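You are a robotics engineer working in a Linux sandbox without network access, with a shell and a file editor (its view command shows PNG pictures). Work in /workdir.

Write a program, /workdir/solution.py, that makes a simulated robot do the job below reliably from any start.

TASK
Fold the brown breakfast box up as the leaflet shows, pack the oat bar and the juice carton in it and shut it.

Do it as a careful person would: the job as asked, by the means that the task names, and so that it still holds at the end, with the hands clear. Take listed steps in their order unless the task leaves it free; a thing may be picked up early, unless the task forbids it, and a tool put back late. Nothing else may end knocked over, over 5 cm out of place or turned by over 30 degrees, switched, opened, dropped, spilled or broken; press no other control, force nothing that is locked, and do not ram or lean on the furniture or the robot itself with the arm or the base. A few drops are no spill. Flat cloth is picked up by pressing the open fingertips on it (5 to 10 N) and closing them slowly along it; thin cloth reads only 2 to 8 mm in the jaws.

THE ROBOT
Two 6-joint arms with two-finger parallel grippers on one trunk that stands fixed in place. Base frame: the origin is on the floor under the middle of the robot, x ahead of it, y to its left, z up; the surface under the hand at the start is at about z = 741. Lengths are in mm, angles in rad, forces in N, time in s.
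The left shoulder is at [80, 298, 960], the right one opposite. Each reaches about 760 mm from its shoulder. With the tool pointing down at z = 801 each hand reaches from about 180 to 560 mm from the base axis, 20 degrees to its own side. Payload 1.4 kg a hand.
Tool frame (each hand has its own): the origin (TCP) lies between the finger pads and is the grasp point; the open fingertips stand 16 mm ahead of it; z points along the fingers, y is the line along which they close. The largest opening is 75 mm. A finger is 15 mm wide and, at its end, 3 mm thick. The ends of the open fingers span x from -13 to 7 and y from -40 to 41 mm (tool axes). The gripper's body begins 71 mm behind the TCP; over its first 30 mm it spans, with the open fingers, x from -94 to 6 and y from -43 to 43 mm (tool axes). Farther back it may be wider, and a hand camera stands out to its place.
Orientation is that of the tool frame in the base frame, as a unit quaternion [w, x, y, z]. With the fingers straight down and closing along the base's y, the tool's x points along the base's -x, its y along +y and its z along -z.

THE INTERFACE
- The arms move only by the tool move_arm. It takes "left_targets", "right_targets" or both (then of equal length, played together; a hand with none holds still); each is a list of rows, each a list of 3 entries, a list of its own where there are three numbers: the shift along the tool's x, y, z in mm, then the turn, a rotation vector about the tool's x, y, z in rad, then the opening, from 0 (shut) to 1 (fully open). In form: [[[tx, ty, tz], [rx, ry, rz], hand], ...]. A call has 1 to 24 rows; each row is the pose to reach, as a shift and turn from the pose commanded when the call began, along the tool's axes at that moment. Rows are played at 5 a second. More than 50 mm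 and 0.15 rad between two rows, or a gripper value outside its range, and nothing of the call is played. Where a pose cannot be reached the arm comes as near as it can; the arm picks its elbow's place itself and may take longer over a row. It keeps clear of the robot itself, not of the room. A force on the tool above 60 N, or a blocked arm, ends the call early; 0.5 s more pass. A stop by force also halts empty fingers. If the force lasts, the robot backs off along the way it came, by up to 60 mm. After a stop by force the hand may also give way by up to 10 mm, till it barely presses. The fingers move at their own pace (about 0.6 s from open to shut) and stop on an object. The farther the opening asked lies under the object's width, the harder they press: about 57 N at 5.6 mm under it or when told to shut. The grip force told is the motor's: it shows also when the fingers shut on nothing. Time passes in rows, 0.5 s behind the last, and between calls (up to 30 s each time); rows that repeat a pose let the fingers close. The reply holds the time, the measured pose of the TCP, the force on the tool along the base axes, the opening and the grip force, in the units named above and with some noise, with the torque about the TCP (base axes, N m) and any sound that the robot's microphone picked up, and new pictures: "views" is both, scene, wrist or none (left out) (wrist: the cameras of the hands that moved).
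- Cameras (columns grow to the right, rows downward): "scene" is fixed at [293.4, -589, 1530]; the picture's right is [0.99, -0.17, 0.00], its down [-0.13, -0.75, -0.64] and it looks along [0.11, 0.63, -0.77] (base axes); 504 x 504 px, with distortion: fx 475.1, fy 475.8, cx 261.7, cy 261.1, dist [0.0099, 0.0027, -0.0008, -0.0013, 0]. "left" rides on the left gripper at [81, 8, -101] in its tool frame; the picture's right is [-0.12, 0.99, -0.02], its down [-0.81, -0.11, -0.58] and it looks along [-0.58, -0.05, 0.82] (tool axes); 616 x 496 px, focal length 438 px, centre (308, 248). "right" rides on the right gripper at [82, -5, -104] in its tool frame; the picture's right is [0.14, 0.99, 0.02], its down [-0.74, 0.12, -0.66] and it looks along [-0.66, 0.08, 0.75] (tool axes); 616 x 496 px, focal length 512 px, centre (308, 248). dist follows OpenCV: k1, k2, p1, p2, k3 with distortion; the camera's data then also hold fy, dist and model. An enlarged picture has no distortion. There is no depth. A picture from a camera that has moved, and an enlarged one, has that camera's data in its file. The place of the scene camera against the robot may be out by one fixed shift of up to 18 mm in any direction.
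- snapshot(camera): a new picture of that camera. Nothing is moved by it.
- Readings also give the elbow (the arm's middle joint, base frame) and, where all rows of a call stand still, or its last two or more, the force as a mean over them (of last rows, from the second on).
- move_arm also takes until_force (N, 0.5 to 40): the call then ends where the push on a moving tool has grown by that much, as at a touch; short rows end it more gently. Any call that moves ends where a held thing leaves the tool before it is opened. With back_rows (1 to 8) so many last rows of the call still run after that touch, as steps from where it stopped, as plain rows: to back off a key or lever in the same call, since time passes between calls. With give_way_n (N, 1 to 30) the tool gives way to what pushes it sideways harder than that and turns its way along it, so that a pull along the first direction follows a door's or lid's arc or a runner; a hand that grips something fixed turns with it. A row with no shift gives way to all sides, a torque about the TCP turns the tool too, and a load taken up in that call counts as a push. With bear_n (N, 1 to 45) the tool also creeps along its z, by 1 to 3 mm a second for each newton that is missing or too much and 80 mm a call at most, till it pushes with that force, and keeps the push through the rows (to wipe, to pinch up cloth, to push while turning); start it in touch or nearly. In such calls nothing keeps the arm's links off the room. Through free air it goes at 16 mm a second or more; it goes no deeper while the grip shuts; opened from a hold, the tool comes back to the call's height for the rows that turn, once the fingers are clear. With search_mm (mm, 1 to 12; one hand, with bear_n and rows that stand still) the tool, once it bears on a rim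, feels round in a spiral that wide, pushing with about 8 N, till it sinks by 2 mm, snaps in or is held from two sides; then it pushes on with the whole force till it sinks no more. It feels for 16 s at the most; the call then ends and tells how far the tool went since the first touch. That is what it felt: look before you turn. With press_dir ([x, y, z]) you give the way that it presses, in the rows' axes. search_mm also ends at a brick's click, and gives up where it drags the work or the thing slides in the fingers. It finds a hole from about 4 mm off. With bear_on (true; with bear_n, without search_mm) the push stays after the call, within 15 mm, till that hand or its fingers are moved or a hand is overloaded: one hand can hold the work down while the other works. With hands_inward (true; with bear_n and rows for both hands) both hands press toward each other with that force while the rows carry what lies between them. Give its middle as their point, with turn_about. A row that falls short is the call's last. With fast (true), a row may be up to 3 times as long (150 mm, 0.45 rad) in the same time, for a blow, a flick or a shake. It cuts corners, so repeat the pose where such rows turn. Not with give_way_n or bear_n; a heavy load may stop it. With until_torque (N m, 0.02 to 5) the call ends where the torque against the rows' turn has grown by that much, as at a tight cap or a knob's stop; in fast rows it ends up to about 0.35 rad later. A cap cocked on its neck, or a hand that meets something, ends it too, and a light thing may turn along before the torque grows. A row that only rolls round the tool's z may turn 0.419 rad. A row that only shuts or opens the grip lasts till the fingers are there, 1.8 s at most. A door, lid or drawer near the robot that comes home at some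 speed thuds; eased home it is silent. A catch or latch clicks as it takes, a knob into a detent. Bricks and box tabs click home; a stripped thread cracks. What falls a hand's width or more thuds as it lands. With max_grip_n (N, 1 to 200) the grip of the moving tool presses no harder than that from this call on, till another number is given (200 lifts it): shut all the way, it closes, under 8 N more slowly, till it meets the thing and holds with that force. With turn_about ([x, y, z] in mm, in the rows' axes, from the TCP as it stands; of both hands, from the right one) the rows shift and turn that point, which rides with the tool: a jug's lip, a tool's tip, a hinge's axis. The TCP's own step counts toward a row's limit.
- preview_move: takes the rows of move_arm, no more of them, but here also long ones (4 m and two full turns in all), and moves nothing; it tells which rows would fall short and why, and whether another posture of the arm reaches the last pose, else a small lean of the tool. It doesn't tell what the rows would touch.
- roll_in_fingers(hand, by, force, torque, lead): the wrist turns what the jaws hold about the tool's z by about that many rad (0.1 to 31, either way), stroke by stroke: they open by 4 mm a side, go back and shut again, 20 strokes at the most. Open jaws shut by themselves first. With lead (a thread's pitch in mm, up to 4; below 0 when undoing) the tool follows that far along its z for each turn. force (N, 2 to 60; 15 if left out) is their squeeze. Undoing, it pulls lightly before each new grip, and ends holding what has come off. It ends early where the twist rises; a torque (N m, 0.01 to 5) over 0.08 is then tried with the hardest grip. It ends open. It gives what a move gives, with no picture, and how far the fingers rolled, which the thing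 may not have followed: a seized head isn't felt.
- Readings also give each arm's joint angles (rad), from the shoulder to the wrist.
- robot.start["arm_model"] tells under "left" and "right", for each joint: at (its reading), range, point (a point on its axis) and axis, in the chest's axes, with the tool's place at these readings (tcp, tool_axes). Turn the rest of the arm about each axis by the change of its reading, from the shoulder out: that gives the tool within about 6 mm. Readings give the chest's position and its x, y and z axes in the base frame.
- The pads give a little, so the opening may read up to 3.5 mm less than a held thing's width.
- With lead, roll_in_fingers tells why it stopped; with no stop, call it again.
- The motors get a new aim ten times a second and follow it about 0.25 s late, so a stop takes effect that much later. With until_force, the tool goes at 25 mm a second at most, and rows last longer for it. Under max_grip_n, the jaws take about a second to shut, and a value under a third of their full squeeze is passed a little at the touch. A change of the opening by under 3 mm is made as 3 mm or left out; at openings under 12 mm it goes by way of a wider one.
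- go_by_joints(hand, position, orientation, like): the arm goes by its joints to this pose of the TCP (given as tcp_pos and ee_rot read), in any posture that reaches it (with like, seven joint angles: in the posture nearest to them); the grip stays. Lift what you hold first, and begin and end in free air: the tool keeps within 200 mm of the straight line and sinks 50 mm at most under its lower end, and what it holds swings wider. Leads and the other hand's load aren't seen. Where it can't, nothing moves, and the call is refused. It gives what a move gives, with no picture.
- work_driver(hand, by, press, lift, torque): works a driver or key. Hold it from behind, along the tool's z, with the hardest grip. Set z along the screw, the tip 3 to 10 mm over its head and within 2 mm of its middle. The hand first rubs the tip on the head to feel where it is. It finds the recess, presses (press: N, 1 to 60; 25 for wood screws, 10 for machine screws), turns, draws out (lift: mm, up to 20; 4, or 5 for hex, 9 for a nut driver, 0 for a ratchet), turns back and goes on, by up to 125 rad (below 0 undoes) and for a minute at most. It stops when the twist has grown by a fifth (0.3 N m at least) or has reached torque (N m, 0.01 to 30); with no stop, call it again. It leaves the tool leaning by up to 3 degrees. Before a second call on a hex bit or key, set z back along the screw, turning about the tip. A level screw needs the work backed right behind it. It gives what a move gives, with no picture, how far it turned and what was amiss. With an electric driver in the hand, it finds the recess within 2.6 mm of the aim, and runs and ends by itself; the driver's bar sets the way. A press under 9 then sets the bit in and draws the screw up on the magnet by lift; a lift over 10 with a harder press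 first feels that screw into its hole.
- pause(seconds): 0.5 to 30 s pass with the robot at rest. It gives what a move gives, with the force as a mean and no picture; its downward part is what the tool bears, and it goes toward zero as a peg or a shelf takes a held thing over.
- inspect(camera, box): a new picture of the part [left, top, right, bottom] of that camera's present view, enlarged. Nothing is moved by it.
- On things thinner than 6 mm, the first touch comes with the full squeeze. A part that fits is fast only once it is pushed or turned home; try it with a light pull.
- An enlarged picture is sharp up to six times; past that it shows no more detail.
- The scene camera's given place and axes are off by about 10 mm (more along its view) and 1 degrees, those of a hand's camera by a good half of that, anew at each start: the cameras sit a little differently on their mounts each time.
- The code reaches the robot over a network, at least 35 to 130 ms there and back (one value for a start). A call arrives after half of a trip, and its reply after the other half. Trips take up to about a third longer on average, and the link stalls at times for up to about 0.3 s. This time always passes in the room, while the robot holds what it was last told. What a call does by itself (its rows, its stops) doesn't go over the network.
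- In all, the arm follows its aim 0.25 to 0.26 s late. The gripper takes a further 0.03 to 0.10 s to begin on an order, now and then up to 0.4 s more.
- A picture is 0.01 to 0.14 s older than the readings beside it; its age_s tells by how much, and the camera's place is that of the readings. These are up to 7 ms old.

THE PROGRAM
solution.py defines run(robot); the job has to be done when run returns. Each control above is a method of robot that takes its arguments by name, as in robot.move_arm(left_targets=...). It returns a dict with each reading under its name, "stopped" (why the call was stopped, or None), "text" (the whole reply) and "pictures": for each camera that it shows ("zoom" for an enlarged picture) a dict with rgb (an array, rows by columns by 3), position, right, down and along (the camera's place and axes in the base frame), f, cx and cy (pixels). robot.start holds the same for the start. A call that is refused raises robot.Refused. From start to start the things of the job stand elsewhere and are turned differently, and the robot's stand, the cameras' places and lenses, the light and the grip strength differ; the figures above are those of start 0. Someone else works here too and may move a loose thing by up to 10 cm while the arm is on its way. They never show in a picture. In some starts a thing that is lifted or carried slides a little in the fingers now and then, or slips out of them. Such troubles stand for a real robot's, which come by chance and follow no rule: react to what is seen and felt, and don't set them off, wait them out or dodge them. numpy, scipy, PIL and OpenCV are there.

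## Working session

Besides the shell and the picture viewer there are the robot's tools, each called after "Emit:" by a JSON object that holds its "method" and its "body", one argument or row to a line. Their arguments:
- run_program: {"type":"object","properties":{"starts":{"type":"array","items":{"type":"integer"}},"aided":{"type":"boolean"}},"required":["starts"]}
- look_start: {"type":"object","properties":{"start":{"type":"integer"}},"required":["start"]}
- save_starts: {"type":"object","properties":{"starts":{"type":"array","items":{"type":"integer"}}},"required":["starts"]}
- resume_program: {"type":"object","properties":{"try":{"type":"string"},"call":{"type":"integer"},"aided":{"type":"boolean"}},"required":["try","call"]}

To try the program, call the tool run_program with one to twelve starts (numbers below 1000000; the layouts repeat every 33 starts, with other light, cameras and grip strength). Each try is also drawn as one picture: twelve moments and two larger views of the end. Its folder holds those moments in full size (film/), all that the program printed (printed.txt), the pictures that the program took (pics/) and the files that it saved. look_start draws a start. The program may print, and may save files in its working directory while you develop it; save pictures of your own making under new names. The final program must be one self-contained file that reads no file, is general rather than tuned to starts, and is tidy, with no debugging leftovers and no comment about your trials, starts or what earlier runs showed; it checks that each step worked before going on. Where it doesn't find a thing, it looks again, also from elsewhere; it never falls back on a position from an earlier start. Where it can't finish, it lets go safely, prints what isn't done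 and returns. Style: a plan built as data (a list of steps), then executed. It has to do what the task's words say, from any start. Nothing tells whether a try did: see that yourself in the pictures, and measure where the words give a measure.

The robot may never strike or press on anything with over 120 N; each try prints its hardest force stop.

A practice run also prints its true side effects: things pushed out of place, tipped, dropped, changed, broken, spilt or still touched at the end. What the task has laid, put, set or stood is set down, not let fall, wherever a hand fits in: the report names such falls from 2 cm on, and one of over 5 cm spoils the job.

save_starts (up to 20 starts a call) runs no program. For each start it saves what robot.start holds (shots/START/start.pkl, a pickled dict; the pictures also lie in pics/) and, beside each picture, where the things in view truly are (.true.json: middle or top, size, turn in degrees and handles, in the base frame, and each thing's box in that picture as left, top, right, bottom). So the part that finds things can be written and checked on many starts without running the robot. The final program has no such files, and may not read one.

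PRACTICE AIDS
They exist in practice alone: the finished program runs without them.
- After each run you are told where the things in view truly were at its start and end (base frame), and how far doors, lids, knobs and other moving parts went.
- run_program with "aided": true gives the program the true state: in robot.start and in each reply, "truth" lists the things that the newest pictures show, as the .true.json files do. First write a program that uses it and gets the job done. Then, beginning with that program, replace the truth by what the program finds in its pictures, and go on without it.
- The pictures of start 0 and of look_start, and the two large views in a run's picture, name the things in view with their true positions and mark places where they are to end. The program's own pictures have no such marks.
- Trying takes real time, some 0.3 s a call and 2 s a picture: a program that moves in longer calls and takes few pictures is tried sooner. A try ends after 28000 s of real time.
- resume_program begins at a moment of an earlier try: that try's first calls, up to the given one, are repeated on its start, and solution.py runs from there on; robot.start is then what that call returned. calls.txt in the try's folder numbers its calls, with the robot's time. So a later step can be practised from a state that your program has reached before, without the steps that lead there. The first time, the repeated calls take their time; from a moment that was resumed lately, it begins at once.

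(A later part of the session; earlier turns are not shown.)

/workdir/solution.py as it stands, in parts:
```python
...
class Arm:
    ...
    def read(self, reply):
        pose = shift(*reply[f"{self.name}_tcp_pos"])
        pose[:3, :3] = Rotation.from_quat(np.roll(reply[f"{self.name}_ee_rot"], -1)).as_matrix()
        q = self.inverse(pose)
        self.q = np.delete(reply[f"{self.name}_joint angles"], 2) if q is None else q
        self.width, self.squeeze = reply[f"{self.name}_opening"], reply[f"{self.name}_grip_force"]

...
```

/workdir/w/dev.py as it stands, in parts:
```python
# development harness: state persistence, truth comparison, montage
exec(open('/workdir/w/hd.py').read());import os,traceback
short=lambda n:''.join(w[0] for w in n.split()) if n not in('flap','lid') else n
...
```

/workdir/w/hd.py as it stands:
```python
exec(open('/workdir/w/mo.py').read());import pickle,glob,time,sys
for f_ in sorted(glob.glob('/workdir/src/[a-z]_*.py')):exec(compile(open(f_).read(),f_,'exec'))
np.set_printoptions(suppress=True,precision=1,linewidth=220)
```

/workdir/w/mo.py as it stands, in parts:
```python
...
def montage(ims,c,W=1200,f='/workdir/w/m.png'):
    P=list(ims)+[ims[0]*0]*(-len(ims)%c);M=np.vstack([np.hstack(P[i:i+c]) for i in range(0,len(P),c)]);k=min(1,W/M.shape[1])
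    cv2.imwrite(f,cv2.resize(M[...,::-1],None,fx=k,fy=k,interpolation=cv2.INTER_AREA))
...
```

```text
truly, at the end (base frame, mm): brown breakfast box left wall top middle [429.0, 117.0, 814.0], turned to 85.8 degrees (shut 90.0, open 0.0); brown breakfast box left outer wall middle [429.0, 120.0, 780.0], turned to 89.6 degrees (shut 90.0, open 0.0); brown breakfast box right wall top middle [437.0, -93.0, 814.0], turned to 84.5 degrees (shut 90.0, open 0.0); brown breakfast box right front ear middle [400.0, -95.0, 779.0], turned to 89.6 degrees (shut 90.0, open 0.0); brown breakfast box right outer wall middle [437.0, -97.0, 780.0], turned to 89.6 degrees (shut 90.0, open 0.0); brown breakfast box right inner wall middle [437.0, -90.0, 781.0], turned to 94.9 degrees (shut 90.0, open 0.0); brown breakfast box front wall middle [366.0, 9.0, 779.0], turned to 89.3 degrees (shut 90.0, open 0.0); brown breakfast box tuck flap middle [369.0, 9.0, 778.0], turned to 88.7 degrees (shut 90.0, open 0.0); brown breakfast box lid middle [433.0, 12.0, 812.0], turned to 91.0 degrees (shut 90.0, open 0.0)
truly, parts that move: brown breakfast box right front ear turns from 90 (shut) to 0 (open) degrees: -0 at the start, -76.5 to 140.4 on the way, 89.6 at the end; brown breakfast box left front ear turns from 90 (shut) to 0 (open) degrees: -0 at the start, -76.5 to 143.4 on the way, 89.6 at the end; brown breakfast box left outer wall turns from 90 (shut) to 0 (open) degrees: 0 at the start, -0.2 to 90.3 on the way, 89.6 at the end; brown breakfast box left wall top turns from 90 (shut) to 0 (open) degrees: 0 at the start, 0 to 99.4 on the way, 85.8 at the end; brown breakfast box left inner wall turns from 90 (shut) to 0 (open) degrees: 0 at the start, 0 to 110.3 on the way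, 93.5 at the end; brown breakfast box front wall turns from 90 (shut) to 0 (open) degrees: 0 at the start, -0.3 to 161.9 on the way, 89.3 at the end; brown breakfast box right outer wall turns from 90 (shut) to 0 (open) degrees: 0 at the start, -0.2 to 90.3 on the way, 89.6 at the end; brown breakfast box right wall top turns from 90 (shut) to 0 (open) degrees: 0 at the start, 0 to 94.8 on the way, 84.5 at the end
The box is folded, packed and shut.

start 23: the program ran to its end; ended at 1361 s after 607 calls; force stops 0; side effects: none; picture: runs/182_start23/film.png
truly, at the start (base frame, mm): brown breakfast box middle [415.0, 57.0, 740.0], turned -139.0 degrees; oat bar middle [526.0, -319.0, 748.0], turned 18.0 degrees; brown breakfast box inside top [418.0, 54.0, 742.0], turned -139.0 degrees; juice carton middle [360.0, 367.0, 754.0], turned -147.0 degrees; brown breakfast box right wall top middle [279.0, -63.0, 740.0], turned to 0.0 degrees (shut 90.0, open 0.0); brown breakfast box right back ear middle [380.0, -107.0, 740.0], turned to 0.0 degrees (shut 90.0, open 0.0); brown breakfast box right outer wall middle [308.0, -38.0, 740.0], turned to 0.0 degrees (shut 90.0, open 0.0); brown breakfast box right inner wall middle [252.0, -87.0, 740.0], turned to 0.0 degrees (shut 90.0, open 0.0); brown breakfast box left front ear middle [450.0, 221.0, 740.0], turned to -0.0 degrees (shut 90.0, open 0.0); brown breakfast box front wall middle [348.0, 132.0, 740.0], turned to 0.0 degrees (shut 90.0, open 0.0); brown breakfast box right lid wing middle [456.0, -176.0, 740.0], turned to 0.0 degrees (shut 90.0, open 0.0); brown breakfast box right front ear middle [248.0, 42.0, 740.0], turned to -0.0 degrees (shut 90.0, open 0.0); brown breakfast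 box left outer wall middle [522.0, 151.0, 740.0], turned to 0.0 degrees (shut 90.0, open 0.0); brown breakfast box back wall middle [482.0, -19.0, 740.0], turned to -0.0 degrees (shut 90.0, open 0.0); brown breakfast box left wall top middle [551.0, 177.0, 740.0], turned to 0.0 degrees (shut 90.0, open 0.0); brown breakfast box left inner wall middle [579.0, 201.0, 740.0], turned to 0.0 degrees (shut 90.0, open 0.0)
truly, at the end (base frame, mm): brown breakfast box left wall top middle [441.0, 113.0, 810.0], turned to 86.3 degrees (shut 90.0, open 0.0); brown breakfast box left outer wall middle [441.0, 116.0, 775.0], turned to 89.6 degrees (shut 90.0, open 0.0); brown breakfast box left inner wall middle [441.0, 109.0, 776.0], turned to 93.1 degrees (shut 90.0, open 0.0); brown breakfast box left lid wing middle [442.0, 105.0, 781.0], turned to 89.1 degrees (shut 90.0, open 0.0); brown breakfast box right wall top middle [455.0, -97.0, 810.0], turned to 84.6 degrees (shut 90.0, open 0.0); brown breakfast box right outer wall middle [455.0, -100.0, 775.0], turned to 89.6 degrees (shut 90.0, open 0.0); brown breakfast box right inner wall middle [455.0, -93.0, 776.0], turned to 94.8 degrees (shut 90.0, open 0.0); brown breakfast box right lid wing middle [455.0, -89.0, 781.0], turned to 89.1 degrees (shut 90.0, open 0.0); brown breakfast box front wall middle [381.0, 4.0, 775.0], turned to 89.3 degrees (shut 90.0, open 0.0); brown breakfast box tuck flap middle [384.0, 4.0, 774.0], turned to 88.7 degrees (shut 90.0, open 0.0); brown breakfast box lid middle [448.0, 8.0, 807.0], turned to 91.0 degrees (shut 90.0, open 0.0)
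truly, parts that move: brown breakfast box right wall top turns from 90 (shut) to 0 (open) degrees: 0 at the start, 0 to 95.2 on the way, 84.6 at the end; brown breakfast box right back ear turns from 90 (shut) to 0 (open) degrees: 0 at the start, 0 to 145 on the way, 89.6 at the end; brown breakfast box right outer wall turns from 90 (shut) to 0 (open) degrees: 0 at the start, -0.2 to 90.4 on the way, 89.6 at the end; brown breakfast box right inner wall turns from 90 (shut) to 0 (open) degrees: 0 at the start, 0 to 110.5 on the way, 94.8 at the end; brown breakfast box left front ear turns from 90 (shut) to 0 (open) degrees: -0 at the start, -75.9 to 144.9 on the way, 89.6 at the end; brown breakfast box front wall turns from 90 (shut) to 0 (open) degrees: 0 at the start, -0.8 to 161.8 on the way, 89.3 at the end; brown breakfast box right lid wing turns from 90 (shut) to 0 (open) degrees: 0 at the start, 0 to 92.6 on the way, 89.1 at the end; brown breakfast box right front ear turns from 90 (shut) to 0 (open) degrees: -0 at the start, -75.9 to 139.1 on the way, 89.6 at the end
The box is folded, packed and shut.

start 24: the program ran to its end; ended at 1314 s after 588 calls; force stops 0; side effects: none; picture: runs/182_start24/film.png
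truly, at the start (base frame, mm): brown breakfast box middle [324.0, 82.0, 742.0], turned -87.0 degrees; oat bar middle [384.0, 438.0, 750.0], turned -19.0 degrees; brown breakfast box inside top [328.0, 82.0, 743.0], turned -87.0 degrees; juice carton middle [356.0, -315.0, 756.0], turned 101.0 degrees; brown breakfast box right front ear middle [230.0, -58.0, 742.0], turned to -0.0 degrees (shut 90.0, open 0.0); brown breakfast box right outer wall middle [330.0, -61.0, 742.0], turned to 0.0 degrees (shut 90.0, open 0.0); brown breakfast box right wall top middle [332.0, -99.0, 742.0], turned to 0.0 degrees (shut 90.0, open 0.0); brown breakfast box right inner wall middle [334.0, -136.0, 742.0], turned to 0.0 degrees (shut 90.0, open 0.0); brown breakfast box front wall middle [223.0, 77.0, 742.0], turned to 0.0 degrees (shut 90.0, open 0.0); brown breakfast box left wall top middle [316.0, 262.0, 742.0], turned to 0.0 degrees (shut 90.0, open 0.0); brown breakfast box right back ear middle [430.0, -49.0, 742.0], turned to 0.0 degrees (shut 90.0, open 0.0); brown breakfast box left outer wall middle [318.0, 225.0, 742.0], turned to 0.0 degrees (shut 90.0, open 0.0); brown breakfast box left inner wall middle [315.0, 300.0, 742.0], turned to 0.0 degrees (shut 90.0, open 0.0); brown breakfast box left front ear middle [219.0, 212.0, 742.0], turned to -0.0 degrees (shut 90.0, open 0.0); brown breakfast box left back ear middle [418.0, 221.0, 742.0], turned to 0.0 degrees (shut 90.0, open 0.0); brown breakfast box back wall middle [425.0, 86.0, 742.0], turned to -0.0 degrees (shut 90.0, open 0.0)
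truly, at the end (base frame, mm): brown breakfast box left wall top middle [424.0, 112.0, 811.0], turned to 86.3 degrees (shut 90.0, open 0.0); brown breakfast box left outer wall middle [424.0, 115.0, 776.0], turned to 89.6 degrees (shut 90.0, open 0.0); brown breakfast box left inner wall middle [425.0, 108.0, 777.0], turned to 93.1 degrees (shut 90.0, open 0.0); brown breakfast box left lid wing middle [425.0, 104.0, 782.0], turned to 89.1 degrees (shut 90.0, open 0.0); brown breakfast box right wall top middle [445.0, -97.0, 811.0], turned to 84.3 degrees (shut 90.0, open 0.0); brown breakfast box right outer wall middle [445.0, -101.0, 776.0], turned to 89.6 degrees (shut 90.0, open 0.0); brown breakfast box right inner wall middle [444.0, -93.0, 777.0], turned to 95.1 degrees (shut 90.0, open 0.0); brown breakfast box right lid wing middle [444.0, -89.0, 782.0], turned to 89.1 degrees (shut 90.0, open 0.0); brown breakfast box lid middle [435.0, 7.0, 808.0], turned to 91.0 degrees (shut 90.0, open 0.0); brown breakfast box front wall middle [368.0, 1.0, 776.0], turned to 89.3 degrees (shut 90.0, open 0.0); brown breakfast box tuck flap middle [371.0, 1.0, 775.0], turned to 88.7 degrees (shut 90.0, open 0.0)
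truly, parts that move: brown breakfast box right front ear turns from 90 (shut) to 0 (open) degrees: -0 at the start, -74.5 to 138 on the way, 89.6 at the end; brown breakfast box right outer wall turns from 90 (shut) to 0 (open) degrees: 0 at the start, -2.2 to 90.4 on the way, 89.6 at the end; brown breakfast box right wall top turns from 90 (shut) to 0 (open) degrees: 0 at the start, 0 to 92.6 on the way, 84.3 at the end; brown breakfast box right inner wall turns from 90 (shut) to 0 (open) degrees: 0 at the start, 0 to 111.1 on the way, 95.1 at the end; brown breakfast box front wall turns from 90 (shut) to 0 (open) degrees: 0 at the start, -1.5 to 161.4 on the way, 89.3 at the end; brown breakfast box left wall top turns from 90 (shut) to 0 (open) degrees: 0 at the start, 0 to 99.6 on the way, 86.3 at the end; brown breakfast box right back ear turns from 90 (shut) to 0 (open) degrees: 0 at the start, 0 to 147 on the way, 89.6 at the end; brown breakfast box left outer wall turns from 90 (shut) to 0 (open) degrees: 0 at the start, -1 to 90.3 on the way, 89.6 at the end
The box is folded, packed and shut.

start 25: the program ran to its end; ended at 1365 s after 614 calls; force stops 0; side effects: none; picture: runs/182_start25/film.png
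truly, at the start (base frame, mm): brown breakfast box middle [415.0, -95.0, 751.0], turned -93.0 degrees; oat bar middle [509.0, 143.0, 759.0], turned -89.0 degrees; brown breakfast box inside top [419.0, -95.0, 753.0], turned -93.0 degrees; juice carton middle [502.0, -357.0, 766.0], turned 82.0 degrees; brown breakfast box right inner wall middle [405.0, -313.0, 751.0], turned to 0.0 degrees (shut 90.0, open 0.0); brown breakfast box right wall top middle [407.0, -276.0, 751.0], turned to 0.0 degrees (shut 90.0, open 0.0); brown breakfast box right front ear middle [309.0, -226.0, 751.0], turned to -0.0 degrees (shut 90.0, open 0.0); brown breakfast box left inner wall middle [424.0, 123.0, 751.0], turned to 0.0 degrees (shut 90.0, open 0.0); brown breakfast box right outer wall middle [408.0, -238.0, 751.0], turned to 0.0 degrees (shut 90.0, open 0.0); brown breakfast box left wall top middle [423.0, 85.0, 751.0], turned to 0.0 degrees (shut 90.0, open 0.0); brown breakfast box left front ear middle [321.0, 44.0, 751.0], turned to -0.0 degrees (shut 90.0, open 0.0); brown breakfast box left outer wall middle [421.0, 48.0, 751.0], turned to 0.0 degrees (shut 90.0, open 0.0)
truly, at the end (base frame, mm): brown breakfast box left wall top middle [434.0, 110.0, 820.0], turned to 88.5 degrees (shut 90.0, open 0.0); brown breakfast box right wall top middle [441.0, -101.0, 820.0], turned to 88.5 degrees (shut 90.0, open 0.0); brown breakfast box left outer wall middle [434.0, 113.0, 786.0], turned to 89.6 degrees (shut 90.0, open 0.0); brown breakfast box left inner wall middle [434.0, 106.0, 786.0], turned to 90.9 degrees (shut 90.0, open 0.0); brown breakfast box left lid wing middle [435.0, 102.0, 792.0], turned to 89.1 degrees (shut 90.0, open 0.0); brown breakfast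 box right outer wall middle [441.0, -104.0, 786.0], turned to 89.6 degrees (shut 90.0, open 0.0); brown breakfast box right inner wall middle [441.0, -97.0, 786.0], turned to 90.9 degrees (shut 90.0, open 0.0); brown breakfast box right lid wing middle [441.0, -93.0, 792.0], turned to 89.1 degrees (shut 90.0, open 0.0); brown breakfast box front wall middle [371.0, 2.0, 786.0], turned to 89.3 degrees (shut 90.0, open 0.0); brown breakfast box tuck flap middle [374.0, 2.0, 785.0], turned to 88.7 degrees (shut 90.0, open 0.0); brown breakfast box lid middle [438.0, 4.0, 818.0], turned to 91.0 degrees (shut 90.0, open 0.0)
truly, parts that move: brown breakfast box right inner wall turns from 90 (shut) to 0 (open) degrees: 0 at the start, 0 to 101.7 on the way, 90.9 at the end; brown breakfast box right wall top turns from 90 (shut) to 0 (open) degrees: 0 at the start, 0 to 94 on the way, 88.5 at the end; brown breakfast box right front ear turns from 90 (shut) to 0 (open) degrees: -0 at the start, -75.6 to 138.1 on the way, 89.6 at the end; brown breakfast box left inner wall turns from 90 (shut) to 0 (open) degrees: 0 at the start, 0 to 99.6 on the way, 90.9 at the end; brown breakfast box right outer wall turns from 90 (shut) to 0 (open) degrees: 0 at the start, -0.2 to 90.4 on the way, 89.6 at the end; brown breakfast box left wall top turns from 90 (shut) to 0 (open) degrees: 0 at the start, 0 to 99 on the way, 88.5 at the end; brown breakfast box left front ear turns from 90 (shut) to 0 (open) degrees: -0 at the start, -75.6 to 145.5 on the way, 89.6 at the end; brown breakfast box left outer wall turns from 90 (shut) to 0 (open) degrees: 0 at the start, -1 to 90.4 on the way, 89.6 at the end
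The box is folded, packed and shut.

start 26: the program ran to its end; ended at 1361 s after 608 calls; force stops 0; side effects: none; picture: runs/182_start26/film.png
truly, at the start (base frame, mm): brown breakfast box middle [394.0, 143.0, 735.0], turned -88.0 degrees; oat bar middle [373.0, 483.0, 742.0], turned -104.0 degrees; brown breakfast box inside top [398.0, 143.0, 736.0], turned -88.0 degrees; juice carton middle [608.0, -88.0, 748.0], turned -97.0 degrees; brown breakfast box left inner wall middle [385.0, 361.0, 735.0], turned to 0.0 degrees (shut 90.0, open 0.0); brown breakfast box left wall top middle [387.0, 324.0, 735.0], turned to 0.0 degrees (shut 90.0, open 0.0); brown breakfast box left front ear middle [289.0, 274.0, 735.0], turned to -0.0 degrees (shut 90.0, open 0.0); brown breakfast box left outer wall middle [388.0, 286.0, 735.0], turned to 0.0 degrees (shut 90.0, open 0.0); brown breakfast box left back ear middle [488.0, 282.0, 735.0], turned to 0.0 degrees (shut 90.0, open 0.0); brown breakfast box front wall middle [293.0, 139.0, 735.0], turned to 0.0 degrees (shut 90.0, open 0.0); brown breakfast box back wall middle [495.0, 147.0, 735.0], turned to -0.0 degrees (shut 90.0, open 0.0); brown breakfast box left lid wing middle [590.0, 274.0, 735.0], turned to 0.0 degrees (shut 90.0, open 0.0); brown breakfast box right inner wall middle [403.0, -75.0, 735.0], turned to 0.0 degrees (shut 90.0, open 0.0); brown breakfast box lid middle [594.0, 151.0, 735.0], turned to -0.0 degrees (shut 90.0, open 0.0); brown breakfast box right wall top middle [401.0, -38.0, 735.0], turned to 0.0 degrees (shut 90.0, open 0.0); brown breakfast box right front ear middle [300.0, 4.0, 735.0], turned to -0.0 degrees (shut 90.0, open 0.0)
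truly, at the end (base frame, mm): brown breakfast box left wall top middle [433.0, 116.0, 804.0], turned to 84.5 degrees (shut 90.0, open 0.0); brown breakfast box left outer wall middle [433.0, 119.0, 770.0], turned to 89.6 degrees (shut 90.0, open 0.0); brown breakfast box right wall top middle [440.0, -95.0, 804.0], turned to 86.8 degrees (shut 90.0, open 0.0); brown breakfast box left inner wall middle [433.0, 112.0, 771.0], turned to 94.9 degrees (shut 90.0, open 0.0); brown breakfast box left lid wing middle [433.0, 108.0, 776.0], turned to 89.1 degrees (shut 90.0, open 0.0); brown breakfast box right outer wall middle [440.0, -98.0, 770.0], turned to 89.6 degrees (shut 90.0, open 0.0); brown breakfast box right inner wall middle [440.0, -91.0, 770.0], turned to 92.6 degrees (shut 90.0, open 0.0); brown breakfast box right lid wing middle [440.0, -87.0, 776.0], turned to 89.1 degrees (shut 90.0, open 0.0); brown breakfast box front wall middle [370.0, 8.0, 769.0], turned to 89.3 degrees (shut 90.0, open 0.0); brown breakfast box tuck flap middle [373.0, 8.0, 768.0], turned to 88.7 degrees (shut 90.0, open 0.0); brown breakfast box lid middle [437.0, 10.0, 802.0], turned to 91.0 degrees (shut 90.0, open 0.0)
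truly, parts that move: brown breakfast box left inner wall turns from 90 (shut) to 0 (open) degrees: 0 at the start, 0 to 110.3 on the way, 94.9 at the end; brown breakfast box left wall top turns from 90 (shut) to 0 (open) degrees: 0 at the start, -0.1 to 99.5 on the way, 84.5 at the end; brown breakfast box left front ear turns from 90 (shut) to 0 (open) degrees: -0 at the start, -76.2 to 145.2 on the way, 89.6 at the end; brown breakfast box left outer wall turns from 90 (shut) to 0 (open) degrees: 0 at the start, -1.1 to 90.4 on the way, 89.6 at the end; brown breakfast box left back ear turns from 90 (shut) to 0 (open) degrees: 0 at the start, -0.8 to 147.5 on the way, 89.6 at the end; brown breakfast box front wall turns from 90 (shut) to 0 (open) degrees: 0 at the start, -0.1 to 161.8 on the way, 89.3 at the end; brown breakfast box back wall turns from 90 (shut) to 0 (open) degrees: -0 at the start, -0.3 to 94.9 on the way, 91.1 at the end; brown breakfast box left lid wing turns from 90 (shut) to 0 (open) degrees: 0 at the start, 0 to 94 on the way, 89.1 at the end
The box is folded, packed and shut.

start 27: the program ran to its end; ended at 1445 s after 652 calls; force stops 0; side effects: none; picture: runs/182_start27/film.png
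truly, at the start (base frame, mm): brown breakfast box middle [312.0, -22.0, 738.0], turned -98.0 degrees; oat bar middle [424.0, 292.0, 745.0], turned 130.0 degrees; brown breakfast box inside top [316.0, -22.0, 739.0], turned -98.0 degrees; juice carton middle [352.0, -374.0, 752.0], turned 69.0 degrees; brown breakfast box left outer wall middle [332.0, 120.0, 738.0], turned to 0.0 degrees (shut 90.0, open 0.0); brown breakfast box left wall top middle [337.0, 157.0, 738.0], turned to 0.0 degrees (shut 90.0, open 0.0); brown breakfast box left inner wall middle [342.0, 194.0, 738.0], turned to 0.0 degrees (shut 90.0, open 0.0); brown breakfast box left front ear middle [232.0, 126.0, 738.0], turned to -0.0 degrees (shut 90.0, open 0.0); brown breakfast box left back ear middle [429.0, 98.0, 738.0], turned to 0.0 degrees (shut 90.0, open 0.0); brown breakfast box right outer wall middle [292.0, -163.0, 738.0], turned to 0.0 degrees (shut 90.0, open 0.0); brown breakfast box right wall top middle [286.0, -201.0, 738.0], turned to 0.0 degrees (shut 90.0, open 0.0); brown breakfast box right inner wall middle [281.0, -238.0, 738.0], turned to 0.0 degrees (shut 90.0, open 0.0); brown breakfast box front wall middle [212.0, -8.0, 738.0], turned to 0.0 degrees (shut 90.0, open 0.0); brown breakfast box right back ear middle [392.0, -169.0, 738.0], turned to 0.0 degrees (shut 90.0, open 0.0); brown breakfast box back wall middle [412.0, -36.0, 738.0], turned to -0.0 degrees (shut 90.0, open 0.0); brown breakfast box left lid wing middle [529.0, 72.0, 738.0], turned to 0.0 degrees (shut 90.0, open 0.0)
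truly, at the end (base frame, mm): brown breakfast box left wall top middle [442.0, 120.0, 807.0], turned to 93.3 degrees (shut 90.0, open 0.0); brown breakfast box left front ear middle [405.0, 124.0, 771.0], turned to 89.6 degrees (shut 90.0, open 0.0); brown breakfast box left outer wall middle [442.0, 124.0, 772.0], turned to 89.6 degrees (shut 90.0, open 0.0); brown breakfast box right wall top middle [419.0, -89.0, 807.0], turned to 93.3 degrees (shut 90.0, open 0.0); brown breakfast box left lid wing middle [441.0, 112.0, 778.0], turned to 89.1 degrees (shut 90.0, open 0.0); brown breakfast box left inner wall middle [441.0, 116.0, 772.0], turned to 86.1 degrees (shut 90.0, open 0.0); brown breakfast box right outer wall middle [419.0, -92.0, 772.0], turned to 89.6 degrees (shut 90.0, open 0.0); brown breakfast box right inner wall middle [420.0, -85.0, 772.0], turned to 86.1 degrees (shut 90.0, open 0.0); brown breakfast box right lid wing middle [420.0, -81.0, 778.0], turned to 89.1 degrees (shut 90.0, open 0.0); brown breakfast box front wall middle [364.0, 23.0, 772.0], turned to 89.2 degrees (shut 90.0, open 0.0); brown breakfast box tuck flap middle [367.0, 23.0, 771.0], turned to 88.7 degrees (shut 90.0, open 0.0); brown breakfast box lid middle [431.0, 16.0, 804.0], turned to 91.0 degrees (shut 90.0, open 0.0)
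truly, parts that move: brown breakfast box left outer wall turns from 90 (shut) to 0 (open) degrees: 0 at the start, -0.3 to 90.4 on the way, 89.6 at the end; brown breakfast box left wall top turns from 90 (shut) to 0 (open) degrees: 0 at the start, -0.1 to 98.5 on the way, 93.3 at the end; brown breakfast box left inner wall turns from 90 (shut) to 0 (open) degrees: 0 at the start, 0 to 110.6 on the way, 86.1 at the end; brown breakfast box left front ear turns from 90 (shut) to 0 (open) degrees: -0 at the start, -77.2 to 144.1 on the way, 89.6 at the end; brown breakfast box left back ear turns from 90 (shut) to 0 (open) degrees: 0 at the start, -1.1 to 147.8 on the way, 89.6 at the end; brown breakfast box right outer wall turns from 90 (shut) to 0 (open) degrees: 0 at the start, -3.4 to 90.4 on the way, 89.6 at the end; brown breakfast box right wall top turns from 90 (shut) to 0 (open) degrees: 0 at the start, 0 to 93.3 on the way, 93.3 at the end; brown breakfast box right inner wall turns from 90 (shut) to 0 (open) degrees: 0 at the start, 0 to 110.2 on the way, 86.1 at the end
The box is folded, packed and shut.

start 28: the program ran to its end; ended at 1286 s after 569 calls; force stops 0; side effects: none; picture: runs/182_start28/film.png
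truly, at the start (base frame, mm): brown breakfast box middle [427.0, -83.0, 733.0], turned -97.0 degrees; oat bar middle [682.0, 243.0, 740.0], turned -1.0 degrees; brown breakfast box inside top [431.0, -84.0, 734.0], turned -97.0 degrees; juice carton middle [351.0, -364.0, 746.0], turned 95.0 degrees; brown breakfast box right front ear middle [312.0, -206.0, 733.0], turned to -0.0 degrees (shut 90.0, open 0.0); brown breakfast box right outer wall middle [410.0, -225.0, 733.0], turned to 0.0 degrees (shut 90.0, open 0.0); brown breakfast box right wall top middle [405.0, -263.0, 733.0], turned to 0.0 degrees (shut 90.0, open 0.0); brown breakfast box right inner wall middle [401.0, -300.0, 733.0], turned to 0.0 degrees (shut 90.0, open 0.0); brown breakfast box front wall middle [327.0, -72.0, 733.0], turned to 0.0 degrees (shut 90.0, open 0.0); brown breakfast box right back ear middle [510.0, -229.0, 733.0], turned to 0.0 degrees (shut 90.0, open 0.0); brown breakfast box back wall middle [527.0, -95.0, 733.0], turned to -0.0 degrees (shut 90.0, open 0.0); brown breakfast box right lid wing middle [612.0, -230.0, 733.0], turned to 0.0 degrees (shut 90.0, open 0.0); brown breakfast box left front ear middle [344.0, 62.0, 733.0], turned to -0.0 degrees (shut 90.0, open 0.0); brown breakfast box left outer wall middle [444.0, 59.0, 733.0], turned to 0.0 degrees (shut 90.0, open 0.0); brown breakfast box lid middle [626.0, -107.0, 733.0], turned to -0.0 degrees (shut 90.0, open 0.0); brown breakfast box left back ear middle [542.0, 39.0, 733.0], turned to 0.0 degrees (shut 90.0, open 0.0)
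truly, at the end (base frame, mm): brown breakfast box left wall top middle [427.0, 110.0, 802.0], turned to 84.5 degrees (shut 90.0, open 0.0); brown breakfast box left outer wall middle [427.0, 113.0, 768.0], turned to 89.6 degrees (shut 90.0, open 0.0); brown breakfast box left inner wall middle [427.0, 106.0, 769.0], turned to 94.9 degrees (shut 90.0, open 0.0); brown breakfast box left lid wing middle [428.0, 102.0, 774.0], turned to 89.1 degrees (shut 90.0, open 0.0); brown breakfast box right wall top middle [443.0, -100.0, 802.0], turned to 87.0 degrees (shut 90.0, open 0.0); brown breakfast box right outer wall middle [443.0, -103.0, 768.0], turned to 89.6 degrees (shut 90.0, open 0.0); brown breakfast box right inner wall middle [442.0, -96.0, 768.0], turned to 92.4 degrees (shut 90.0, open 0.0); brown breakfast box right lid wing middle [442.0, -92.0, 774.0], turned to 89.1 degrees (shut 90.0, open 0.0); brown breakfast box lid middle [435.0, 5.0, 800.0], turned to 91.0 degrees (shut 90.0, open 0.0); brown breakfast box front wall middle [368.0, 0.0, 767.0], turned to 89.3 degrees (shut 90.0, open 0.0); brown breakfast box tuck flap middle [371.0, 0.0, 766.0], turned to 88.6 degrees (shut 90.0, open 0.0)
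truly, parts that move: brown breakfast box right front ear turns from 90 (shut) to 0 (open) degrees: -0 at the start, -75.5 to 139.5 on the way, 89.6 at the end; brown breakfast box right outer wall turns from 90 (shut) to 0 (open) degrees: 0 at the start, -0.3 to 90.4 on the way, 89.6 at the end; brown breakfast box right wall top turns from 90 (shut) to 0 (open) degrees: 0 at the start, 0 to 97.3 on the way, 87 at the end; brown breakfast box right inner wall turns from 90 (shut) to 0 (open) degrees: 0 at the start, 0 to 111.1 on the way, 92.4 at the end; brown breakfast box front wall turns from 90 (shut) to 0 (open) degrees: 0 at the start, -2.3 to 161.7 on the way, 89.3 at the end; brown breakfast box right back ear turns from 90 (shut) to 0 (open) degrees: 0 at the start, 0 to 146.6 on the way, 89.6 at the end; brown breakfast box back wall turns from 90 (shut) to 0 (open) degrees: -0 at the start, -0 to 95.9 on the way, 91 at the end; brown breakfast box right lid wing turns from 90 (shut) to 0 (open) degrees: 0 at the start, -0.3 to 94.4 on the way, 89.1 at the end
The box is folded, packed and shut.

start 29: the program ran to its end; ended at 1417 s after 651 calls; force stops 0; side effects: none; picture: runs/182_start29/film.png
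truly, at the start (base frame, mm): brown breakfast box middle [398.0, 83.0, 747.0], turned -122.0 degrees; oat bar middle [289.0, 441.0, 755.0], turned 103.0 degrees; brown breakfast box inside top [402.0, 81.0, 749.0], turned -122.0 degrees; juice carton middle [363.0, -295.0, 762.0], turned -81.0 degrees; brown breakfast box left front ear middle [386.0, 250.0, 747.0], turned to -0.0 degrees (shut 90.0, open 0.0); brown breakfast box front wall middle [313.0, 136.0, 747.0], turned to 0.0 degrees (shut 90.0, open 0.0); brown breakfast box right wall top middle [302.0, -70.0, 747.0], turned to 0.0 degrees (shut 90.0, open 0.0); brown breakfast box right inner wall middle [282.0, -102.0, 747.0], turned to 0.0 degrees (shut 90.0, open 0.0); brown breakfast box right outer wall middle [322.0, -38.0, 747.0], turned to 0.0 degrees (shut 90.0, open 0.0); brown breakfast box right front ear middle [242.0, 21.0, 747.0], turned to -0.0 degrees (shut 90.0, open 0.0); brown breakfast box left outer wall middle [475.0, 204.0, 747.0], turned to 0.0 degrees (shut 90.0, open 0.0); brown breakfast box left wall top middle [495.0, 236.0, 747.0], turned to 0.0 degrees (shut 90.0, open 0.0); brown breakfast box right back ear middle [411.0, -85.0, 747.0], turned to 0.0 degrees (shut 90.0, open 0.0); brown breakfast box left inner wall middle [514.0, 267.0, 747.0], turned to 0.0 degrees (shut 90.0, open 0.0); brown breakfast box back wall middle [484.0, 29.0, 747.0], turned to -0.0 degrees (shut 90.0, open 0.0); brown breakfast box left back ear middle [555.0, 144.0, 747.0], turned to 0.0 degrees (shut 90.0, open 0.0)
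truly, at the end (base frame, mm): brown breakfast box left wall top middle [433.0, 110.0, 817.0], turned to 87.9 degrees (shut 90.0, open 0.0); brown breakfast box left outer wall middle [433.0, 113.0, 782.0], turned to 89.6 degrees (shut 90.0, open 0.0); brown breakfast box right wall top middle [447.0, -100.0, 817.0], turned to 84.5 degrees (shut 90.0, open 0.0); brown breakfast box left inner wall middle [433.0, 106.0, 783.0], turned to 91.5 degrees (shut 90.0, open 0.0); brown breakfast box left lid wing middle [434.0, 102.0, 788.0], turned to 89.1 degrees (shut 90.0, open 0.0); brown breakfast box right outer wall middle [447.0, -103.0, 782.0], turned to 89.6 degrees (shut 90.0, open 0.0); brown breakfast box right inner wall middle [446.0, -96.0, 783.0], turned to 94.8 degrees (shut 90.0, open 0.0); brown breakfast box front wall middle [373.0, 1.0, 782.0], turned to 89.3 degrees (shut 90.0, open 0.0); brown breakfast box tuck flap middle [376.0, 1.0, 781.0], turned to 88.7 degrees (shut 90.0, open 0.0); brown breakfast box lid middle [440.0, 5.0, 814.0], turned to 91.0 degrees (shut 90.0, open 0.0)
truly, parts that move: brown breakfast box left front ear turns from 90 (shut) to 0 (open) degrees: -0 at the start, -76.5 to 144.5 on the way, 89.6 at the end; brown breakfast box front wall turns from 90 (shut) to 0 (open) degrees: 0 at the start, 0 to 161.9 on the way, 89.3 at the end; brown breakfast box right wall top turns from 90 (shut) to 0 (open) degrees: 0 at the start, 0 to 95.9 on the way, 84.5 at the end; brown breakfast box right inner wall turns from 90 (shut) to 0 (open) degrees: 0 at the start, -0.1 to 111 on the way, 94.8 at the end; brown breakfast box right outer wall turns from 90 (shut) to 0 (open) degrees: 0 at the start, -0.2 to 90.4 on the way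, 89.6 at the end; brown breakfast box right front ear turns from 90 (shut) to 0 (open) degrees: -0 at the start, -76.5 to 140.1 on the way, 89.6 at the end; brown breakfast box left outer wall turns from 90 (shut) to 0 (open) degrees: 0 at the start, -1.1 to 90.3 on the way, 89.6 at the end; brown breakfast box left wall top turns from 90 (shut) to 0 (open) degrees: 0 at the start, 0 to 99.5 on the way, 87.9 at the end
The box is folded, packed and shut.

start 30: the program ran to its end; ended at 1517 s after 712 calls; force stops 0; side effects: none; picture: runs/182_start30/film.png
truly, at the start (base frame, mm): brown breakfast box middle [309.0, -25.0, 749.0], turned -85.0 degrees; oat bar middle [287.0, 466.0, 757.0], turned -142.0 degrees; brown breakfast box inside top [313.0, -24.0, 751.0], turned -85.0 degrees; juice carton middle [294.0, -369.0, 763.0], turned -98.0 degrees; brown breakfast box right outer wall middle [321.0, -167.0, 749.0], turned to 0.0 degrees (shut 90.0, open 0.0); brown breakfast box right wall top middle [324.0, -205.0, 749.0], turned to 0.0 degrees (shut 90.0, open 0.0); brown breakfast box right front ear middle [221.0, -168.0, 749.0], turned to -0.0 degrees (shut 90.0, open 0.0); brown breakfast box right inner wall middle [327.0, -242.0, 749.0], turned to 0.0 degrees (shut 90.0, open 0.0); brown breakfast box right back ear middle [419.0, -151.0, 749.0], turned to 0.0 degrees (shut 90.0, open 0.0); brown breakfast box front wall middle [208.0, -33.0, 749.0], turned to 0.0 degrees (shut 90.0, open 0.0); brown breakfast box back wall middle [409.0, -16.0, 749.0], turned to -0.0 degrees (shut 90.0, open 0.0); brown breakfast box right lid wing middle [520.0, -130.0, 749.0], turned to 0.0 degrees (shut 90.0, open 0.0); brown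 breakfast box left inner wall middle [290.0, 193.0, 749.0], turned to 0.0 degrees (shut 90.0, open 0.0); brown breakfast box lid middle [508.0, -8.0, 749.0], turned to -0.0 degrees (shut 90.0, open 0.0); brown breakfast box left outer wall middle [296.0, 118.0, 749.0], turned to 0.0 degrees (shut 90.0, open 0.0); brown breakfast box left wall top middle [293.0, 155.0, 749.0], turned to 0.0 degrees (shut 90.0, open 0.0)
truly, at the end (base frame, mm): brown breakfast box left wall top middle [407.0, 110.0, 819.0], turned to 84.9 degrees (shut 90.0, open 0.0); brown breakfast box left outer wall middle [407.0, 113.0, 784.0], turned to 89.6 degrees (shut 90.0, open 0.0); brown breakfast box right wall top middle [441.0, -98.0, 818.0], turned to 88.3 degrees (shut 90.0, open 0.0); brown breakfast box left inner wall middle [408.0, 106.0, 785.0], turned to 94.5 degrees (shut 90.0, open 0.0); brown breakfast box left lid wing middle [409.0, 102.0, 790.0], turned to 89.1 degrees (shut 90.0, open 0.0); brown breakfast box right outer wall middle [442.0, -101.0, 784.0], turned to 89.6 degrees (shut 90.0, open 0.0); brown breakfast box right inner wall middle [440.0, -94.0, 784.0], turned to 91.1 degrees (shut 90.0, open 0.0); brown breakfast box right lid wing middle [440.0, -90.0, 790.0], turned to 89.1 degrees (shut 90.0, open 0.0); brown breakfast box front wall middle [358.0, -5.0, 784.0], turned to 89.3 degrees (shut 90.0, open 0.0); brown breakfast box tuck flap middle [361.0, -4.0, 783.0], turned to 88.7 degrees (shut 90.0, open 0.0); brown breakfast box lid middle [425.0, 6.0, 816.0], turned to 91.0 degrees (shut 90.0, open 0.0)
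truly, parts that move: brown breakfast box right outer wall turns from 90 (shut) to 0 (open) degrees: 0 at the start, -0.5 to 90.4 on the way, 89.6 at the end; brown breakfast box right wall top turns from 90 (shut) to 0 (open) degrees: 0 at the start, 0 to 96 on the way, 88.3 at the end; brown breakfast box right front ear turns from 90 (shut) to 0 (open) degrees: -0 at the start, -47.8 to 140 on the way, 89.6 at the end; brown breakfast box right inner wall turns from 90 (shut) to 0 (open) degrees: 0 at the start, 0 to 111.1 on the way, 91.1 at the end; brown breakfast box right back ear turns from 90 (shut) to 0 (open) degrees: 0 at the start, 0 to 141.6 on the way, 89.6 at the end; brown breakfast box front wall turns from 90 (shut) to 0 (open) degrees: 0 at the start, -1.7 to 154.2 on the way, 89.3 at the end; brown breakfast box back wall turns from 90 (shut) to 0 (open) degrees: -0 at the start, -0 to 96.7 on the way, 91.1 at the end; brown breakfast box right lid wing turns from 90 (shut) to 0 (open) degrees: 0 at the start, 0 to 92.5 on the way, 89.1 at the end
Could not tuck the flap in (attempt 1): the box is no longer where it was.
The box is folded, packed and shut.

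start 31: the program ran to its end; ended at 1744 s after 756 calls; force stops 0; side effects: none; picture: runs/182_start31/film.png
truly, at the start (base frame, mm): brown breakfast box middle [532.0, 43.0, 741.0], turned 37.0 degrees; oat bar middle [671.0, 359.0, 748.0], turned 144.0 degrees; brown breakfast box inside top [529.0, 46.0, 742.0], turned 37.0 degrees; juice carton middle [437.0, -244.0, 754.0], turned -119.0 degrees; brown breakfast box tuck flap middle [353.0, 279.0, 741.0], turned to -0.0 degrees (shut 90.0, open 0.0); brown breakfast box right lid wing middle [508.0, 278.0, 741.0], turned to 0.0 degrees (shut 90.0, open 0.0); brown breakfast box lid middle [411.0, 203.0, 741.0], turned to 0.0 degrees (shut 90.0, open 0.0); brown breakfast box left front ear middle [484.0, -118.0, 741.0], turned to -0.0 degrees (shut 90.0, open 0.0)
truly, at the end (base frame, mm): brown breakfast box left wall top middle [441.0, 115.0, 810.0], turned to 87.5 degrees (shut 90.0, open 0.0); brown breakfast box left outer wall middle [441.0, 119.0, 775.0], turned to 89.6 degrees (shut 90.0, open 0.0); brown breakfast box right wall top middle [454.0, -95.0, 810.0], turned to 85.4 degrees (shut 90.0, open 0.0); brown breakfast box left inner wall middle [442.0, 112.0, 776.0], turned to 91.9 degrees (shut 90.0, open 0.0); brown breakfast box left lid wing middle [442.0, 108.0, 781.0], turned to 89.1 degrees (shut 90.0, open 0.0); brown breakfast box right outer wall middle [454.0, -98.0, 775.0], turned to 89.6 degrees (shut 90.0, open 0.0); brown breakfast box right inner wall middle [454.0, -91.0, 776.0], turned to 93.9 degrees (shut 90.0, open 0.0); brown breakfast box front wall middle [381.0, 6.0, 775.0], turned to 89.2 degrees (shut 90.0, open 0.0); brown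 breakfast box tuck flap middle [384.0, 7.0, 774.0], turned to 88.7 degrees (shut 90.0, open 0.0); brown breakfast box lid middle [448.0, 10.0, 807.0], turned to 90.9 degrees (shut 90.0, open 0.0)
truly, parts that move: brown breakfast box tuck flap turns from 90 (shut) to 0 (open) degrees: -0 at the start, -0 to 137.8 on the way, 88.7 at the end; brown breakfast box right lid wing turns from 90 (shut) to 0 (open) degrees: 0 at the start, 0 to 94.2 on the way, 89.1 at the end; brown breakfast box lid turns from 90 (shut) to 0 (open) degrees: 0 at the start, -5.4 to 91 on the way, 90.9 at the end; brown breakfast box left front ear turns from 90 (shut) to 0 (open) degrees: -0 at the start, -75.9 to 144 on the way, 89.6 at the end; brown breakfast box left lid wing turns from 90 (shut) to 0 (open) degrees: 0 at the start, 0 to 92.5 on the way, 89.1 at the end; brown breakfast box back wall turns from 90 (shut) to 0 (open) degrees: -0 at the start, -0 to 95.2 on the way, 91.1 at the end; brown breakfast box right back ear turns from 90 (shut) to 0 (open) degrees: 0 at the start, 0 to 140.7 on the way, 89.6 at the end; brown breakfast box left back ear turns from 90 (shut) to 0 (open) degrees: 0 at the start, -0.5 to 146.3 on the way, 89.6 at the end
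Could not square the blank (attempt 1): the left arm cannot reach [660. 158. 745.].
Could not square the blank (attempt 2): the right arm cannot reach [612. -83. 770.].
The box is folded, packed and shut.
```

```bash
cd /workdir && ls runs/182_start21/film && python - <<'E'
exec(open('/workdir/w/hd.py').read())
ims=[]
for s in range(20,32):
    P=sorted(glob.glob(f'runs/182_start{s}/pics/*.png'))
    im=cv2.imread(P[-1])[::-1,::-1,::-1].copy();cv2.putText(im,str(s),(4,34),0,1.2,(255,0,0),3);ims.append(im)
montage(ims,4,1200,'w/e.png')
E
echo "exec(open('/workdir/w/dev.py').read())
def run(robot):develop(robot,last=4)" > solution.py; sed -n 100,300p src/g_prepare.py
```

```text
00_0s.png
01_45s.png
02_87s.png
03_157s.png
04_218s.png
05_299s.png
06_423s.png
07_599s.png
08_783s.png
09_966s.png
10_1131s.png
11_1316s.png

def take(job, item, grip):
    """Grips a thing. Gives up, with the hand above it, if it has been moved meanwhile."""
    side, before = side_of(job, item), item.pose
    arm, opening = job.arms[side], min(item.size[1] + 24, FULL)
    job.fly(side, before @ grip @ shift(z=-45), opening)
    if not item.seen_at(before, job.view(side), 9):
        return False
    job.go(side, grip, frame=before, speed=50)
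    job.rig.settle(arm)
    clasp(job, side, abs(grip[:3, 1]) @ item.size)
    if not holds(job, side, item):
        job.let_go(side, opening, 45)
        return False
    return True


def clasp(job, side, width):
    """Closes the jaws on a soft thing till they just hold it.

    The jaws make no stroke under 3 mm, and one that starts from a light touch can crush a carton, whatever their limit.
    So each stroke starts from clear of the thing, and ends 1 mm narrower than the last.
    """
    arm = job.arms[side]
    job.go(side, At(opening=width + 4), dwell=3, max_grip_n=GENTLE)
    for _ in range(16):
        if arm.squeeze > GENTLE:
            return
        for opening in arm.width + np.array([6, 2, -.1]):
            job.go(side, At(opening=min(opening, FULL)), dwell=1, max_grip_n=200)


def holds(job, side, item):
    arm = job.arms[side]
    return -8 < arm.width - item.size[1] < 14 and arm.squeeze > GENTLE / 3


def place_aside(job, side):
    """The best place beside the blank that it does not sweep over on its way to lying square."""
    places = [job.stand_at(x, y * side, job.bearing(side, (x, y * side))) for x, y in ASIDE]
    if job.box.angles["back wall"] > 45:
        return places[0]
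    card = np.vstack([apply(stage, RIM_POINT) for stage in squaring(job, np.linspace(0, 1, 12))])
    return max(places, key=lambda place: min((abs(apply(inv(place), card)[:, :2]) - (60, 26)).max(1).min(), 15))


def is_aside(job, item):
    place = place_aside(job, side_of(job, item))
    return apart(place, item.pose)[0] < 25 and abs(wrap(heading(item.pose) - heading(place), 180)) < 25


def way_aside(job, item, side):
    """A grip, and the places and height by which it takes a thing aside or, failing that, nearer to hand.

    A thing that can only be gripped askew is not lifted, but slid.
    """
    arm, options = job.arms[side], []
    router = Router(arm, job.arms[-side], job.blocks()[1:2], FULL)
    for flip, lean, slant in itertools.product((0, 180), (-22, -10, 5, 15, 22, 28, 35), (0, 7, -7, 14, -14, 21, -21)):
        grip, handy = grip_pose(item, flip, lean, slant), job.stand_at(440, -300 * side, 180 - flip)
        distance, angle = apart(item.pose, handy)
        goals = [(40, blend(item.pose, handy, 1 / max(1, distance / 110, angle / 60)))]
        goals += [(0, place_aside(job, side) @ rz(-flip))] * (abs(slant) < 10)
        for cost, goal in goals:
            places = [blend(item.pose, goal, share) for share in np.linspace(0, 1, 6)]
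            postures = [arm.solve(place @ grip @ shift(z=-back)) for place in places for back in (0, 50)]
            if all(q is not None and q[2] > .45 for q in postures):
                room = router.gaps(np.array(postures)).min()
                cost += 2 * abs(slant) + abs(lean - 12) / 3 + max(0, 20 - room)
                options += [(cost, grip, places, 18 * (abs(slant) < 10))] * bool(room > 0)
    if not options:
        raise Trouble(f"the {item.name} is out of reach")
    return min(options, key=lambda option: option[0])[1:]


def put_aside(job, name):
    """Moves a thing, just above the table, to where it is out of the way and easy to take."""
    item = job.items[name]
    for _ in range(7):
        find_item(job, item)
        side = side_of(job, item)
        if is_aside(job, item):
            return
        grip, places, lift = way_aside(job, item, side)
        if take(job, item, grip):
            carried = [At(place @ shift(z=lift) @ grip, force=(0, 0, item.weight * bool(lift))) for place in places]
            job.go(side, carried[0], *carried, frame=BASE, speed=80, laden=True)
            job.go(side, places[-1] @ grip, frame=BASE, speed=30)
            job.let_go(side, FULL, 50)
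            item.pose = places[-1]
    raise Trouble(f"the {name} is still in the way")


# Where a fingertip can move the blank: x, y, the way that it pushes, and how far off that way it can push.
TOP_SEATS = [(x, y, 0, 120) for y, row in ((-95, (-70, 0, 70)), (0, (-215, -140, 140, 215)), (100, (-70, 0, 70)),
                                           (205, (-120, 0, 120)), (290, (0,))) for x in row]
RIM_SEATS = [(side * x, y, 90 + side * (way - 90), spread) for side in NAMES for x, y, way, spread in (
    (70, -139, 90, 18), (171, -105, 180, 18), (171, -72, 135, 58), (232, -65, 92, 18), (254, 0, 180, 18),
    (232, 65, -92, 18), (171, 72, -135, 58), (137, 157, 137, 18), (161, 215, 180, 18), (96, 264, -145, 50),
    (50, 332, -90, 18))]


def look_at_blank(job):
    views = [job.view(side) for side in NAMES
             if job.face(side, apply(job.box.pose, (0, 40, 0)) - (0, 100 * side, 0), distance=320)]
    rough, _ = find_flat(views, job.box.pose, 140, range(-40, 41, 4))
    job.adopt(Fit(Box(job.stand_at(*rough[:2, 3], heading(rough))), views, (8, 8, .01, .01, .01, 3), idle=.5))


def squaring(job, shares):
    """Poses of the blank on its way to lying square before the robot, clear of the leaflet's stand."""
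    stages = [blend(job.box.pose, job.stand_at(min(job.far - 330, 325), 10, -91), share) for share in shares]
    limit = max(job.far, farthest(job.box.pose))
    return [shift(min(0, limit - farthest(stage))) @ stage for stage in stages]


def lies_square(job, leeway):
    distance, angle = apart(*squaring(job, (0, 1)))
    return distance < 10 * leeway and angle < 2.5 * leeway


def square_blank(job):
    """Slides the blank till it lies before the robot with its lid pointing away.

    Two fingertips press on top of it. Where they slip on the card, they push on its rim instead.
    """
    def travelled(start, end):
        return (apply(end, RIM_POINT) - apply(start, RIM_POINT)).ravel()

    look_at_blank(job)
    on_top, overshoot = True, 1.1
    for attempt in range(12):
        if lies_square(job, 1 + attempt / 5):
            return
        distance, angle = apart(*squaring(job, (0, 1)))
        stages = squaring(job, np.linspace(0, min(overshoot, 40 / max(angle, 1), 170 / distance), 6))
        paths = slide_paths(job, stages, on_top)
        job.rest(-1)
        for side, path in paths.items():
            job.fly(side, path[0], 0)
        job.box.pose = stages[4]
        job.together(paths, frame=BASE, speed=55)
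        look_at_blank(job)
        meant, made = travelled(stages[0], stages[-1]), travelled(stages[0], job.box.pose)
        followed = made @ meant / (meant @ meant)
        if followed < .4 and abs(meant).max() > 35:
            on_top, overshoot = not on_top, 1.1
        else:
            overshoot = 1 / np.clip(followed, .5, 1)
    raise Trouble("the blank does not slide into place")


def slide_paths(job, stages, on_top):
    """For both hands, waypoints that set a fingertip on or beside the blank, take it through the stages and leave it.

    Of the pairs of seats within reach, it takes the one that best overcomes the table's friction.
    """
    def wrench(point, force):
        (x, y, _), (fx, fy, _) = np.subtract(point, middle), force
        return fx, fy, (x * fy - y * fx) / radius

    def track(side, x, y, way, spread):
        def pose(stage, back=0, up=0):
            return shift(*apply(stage @ shift(x, y) @ rz(way), (-back, 0, height + up))) @ aim(yaw, bearing, lean)

        arm, points = job.arms[side], np.array([apply(stage, (x, y, 0)) for stage in stages])
        bearing, lean = job.bearing(side, points[2]), np.interp(norm(points - arm.shoulder, axis=1).max(), (380, 520), (0, 20))
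        yaw = bearing + 65 * side
        if not on_top:  # fingers that lie along a slit of the rim wedge in it
            yaw += np.clip(wrap(heading(stages[3]) + 90 - yaw, 180), -45, 45)
        poses = [pose(stages[0], run_up), *map(pose, stages)]
        postures = [arm.solve(each, SLACK) for each in poses]
        if any(q is None for q in postures) or points[:, 0].min() < job.near:
            return None
        if Router(arm, job.arms[-side], obstacles, 0).gaps(np.array(postures))[:, :-1].min() < 25:
            return None
        drags = unit(np.diff(np.vstack([2 * points[0] - points[1], points]), axis=0))
        inward = drags @ apply(rz(bearing), X)  # friction lifts a finger that is drawn in, and presses down one that is pushed out
        presses = np.full(len(drags), 7) if on_top else 1.7 + inward
        sliding = [At(each, force=pull * drag - press * Z) for each, drag, press in zip(poses[1:], drags, presses)]
        path = [pose(stages[0], run_up, 25), poses[0], At(poses[0], force=-presses[0] * Z), *sliding, sliding[-1],
                At(poses[-1], force=-presses[-1] * Z), pose(stages[-1], run_up), pose(stages[-1], run_up, 28)]
        strain = max(norm(point[:2] - (400, stage[1, 3] * .6 - 190 * side)) for point, stage in zip(points, stages))
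        pushes = [wrench((x, y, 0), apply(rz(way + off), X)) for off in (-spread, 0, spread)]
        return path, strain + 150 * (not on_top) * max(0, -inward.min()), pushes, arm.balls(np.array(postures), 0)

    def cost(pair):
        _, strains, pushes, (right, left) = zip(*pair)
        gap = (norm(right[:, :, None] - left[:, None], axis=-1) - BALLS[:, 4:5] - BALLS[:, 4]).min()
        effects = np.c_[np.vstack(pushes), np.full(6, 0 if on_top else .06)].T  # the last row counts the effort
        lack = np.mean([nnls(effects, np.r_[need, 0])[1] for need in needs])
        return sum(strains) + 100 * max(0, 55 - gap) + 2500 * lack

    seats, height, run_up, pull = (TOP_SEATS, 5, 0, 3.2) if on_top else (RIM_SEATS, 2, 18, 2)
    middle, radius, obstacles = np.array([0, 65, 0]), 150, job.blocks()[1:-len(PANELS)]
    steps = [inv(before) @ after for before, after in zip(stages[::2], stages[1::2])]
    needs = [unit(apply(step, middle) - middle + radius * rotvec(step)) for step in steps]
    pairs = list(itertools.product(*(filter(None, [track(side, *seat) for seat in seats]) for side in NAMES)))
    if not pairs:
        raise Trouble("the blank is out of reach")
    return {side: path for side, (path, *_) in zip(NAMES, min(pairs, key=cost))}
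```

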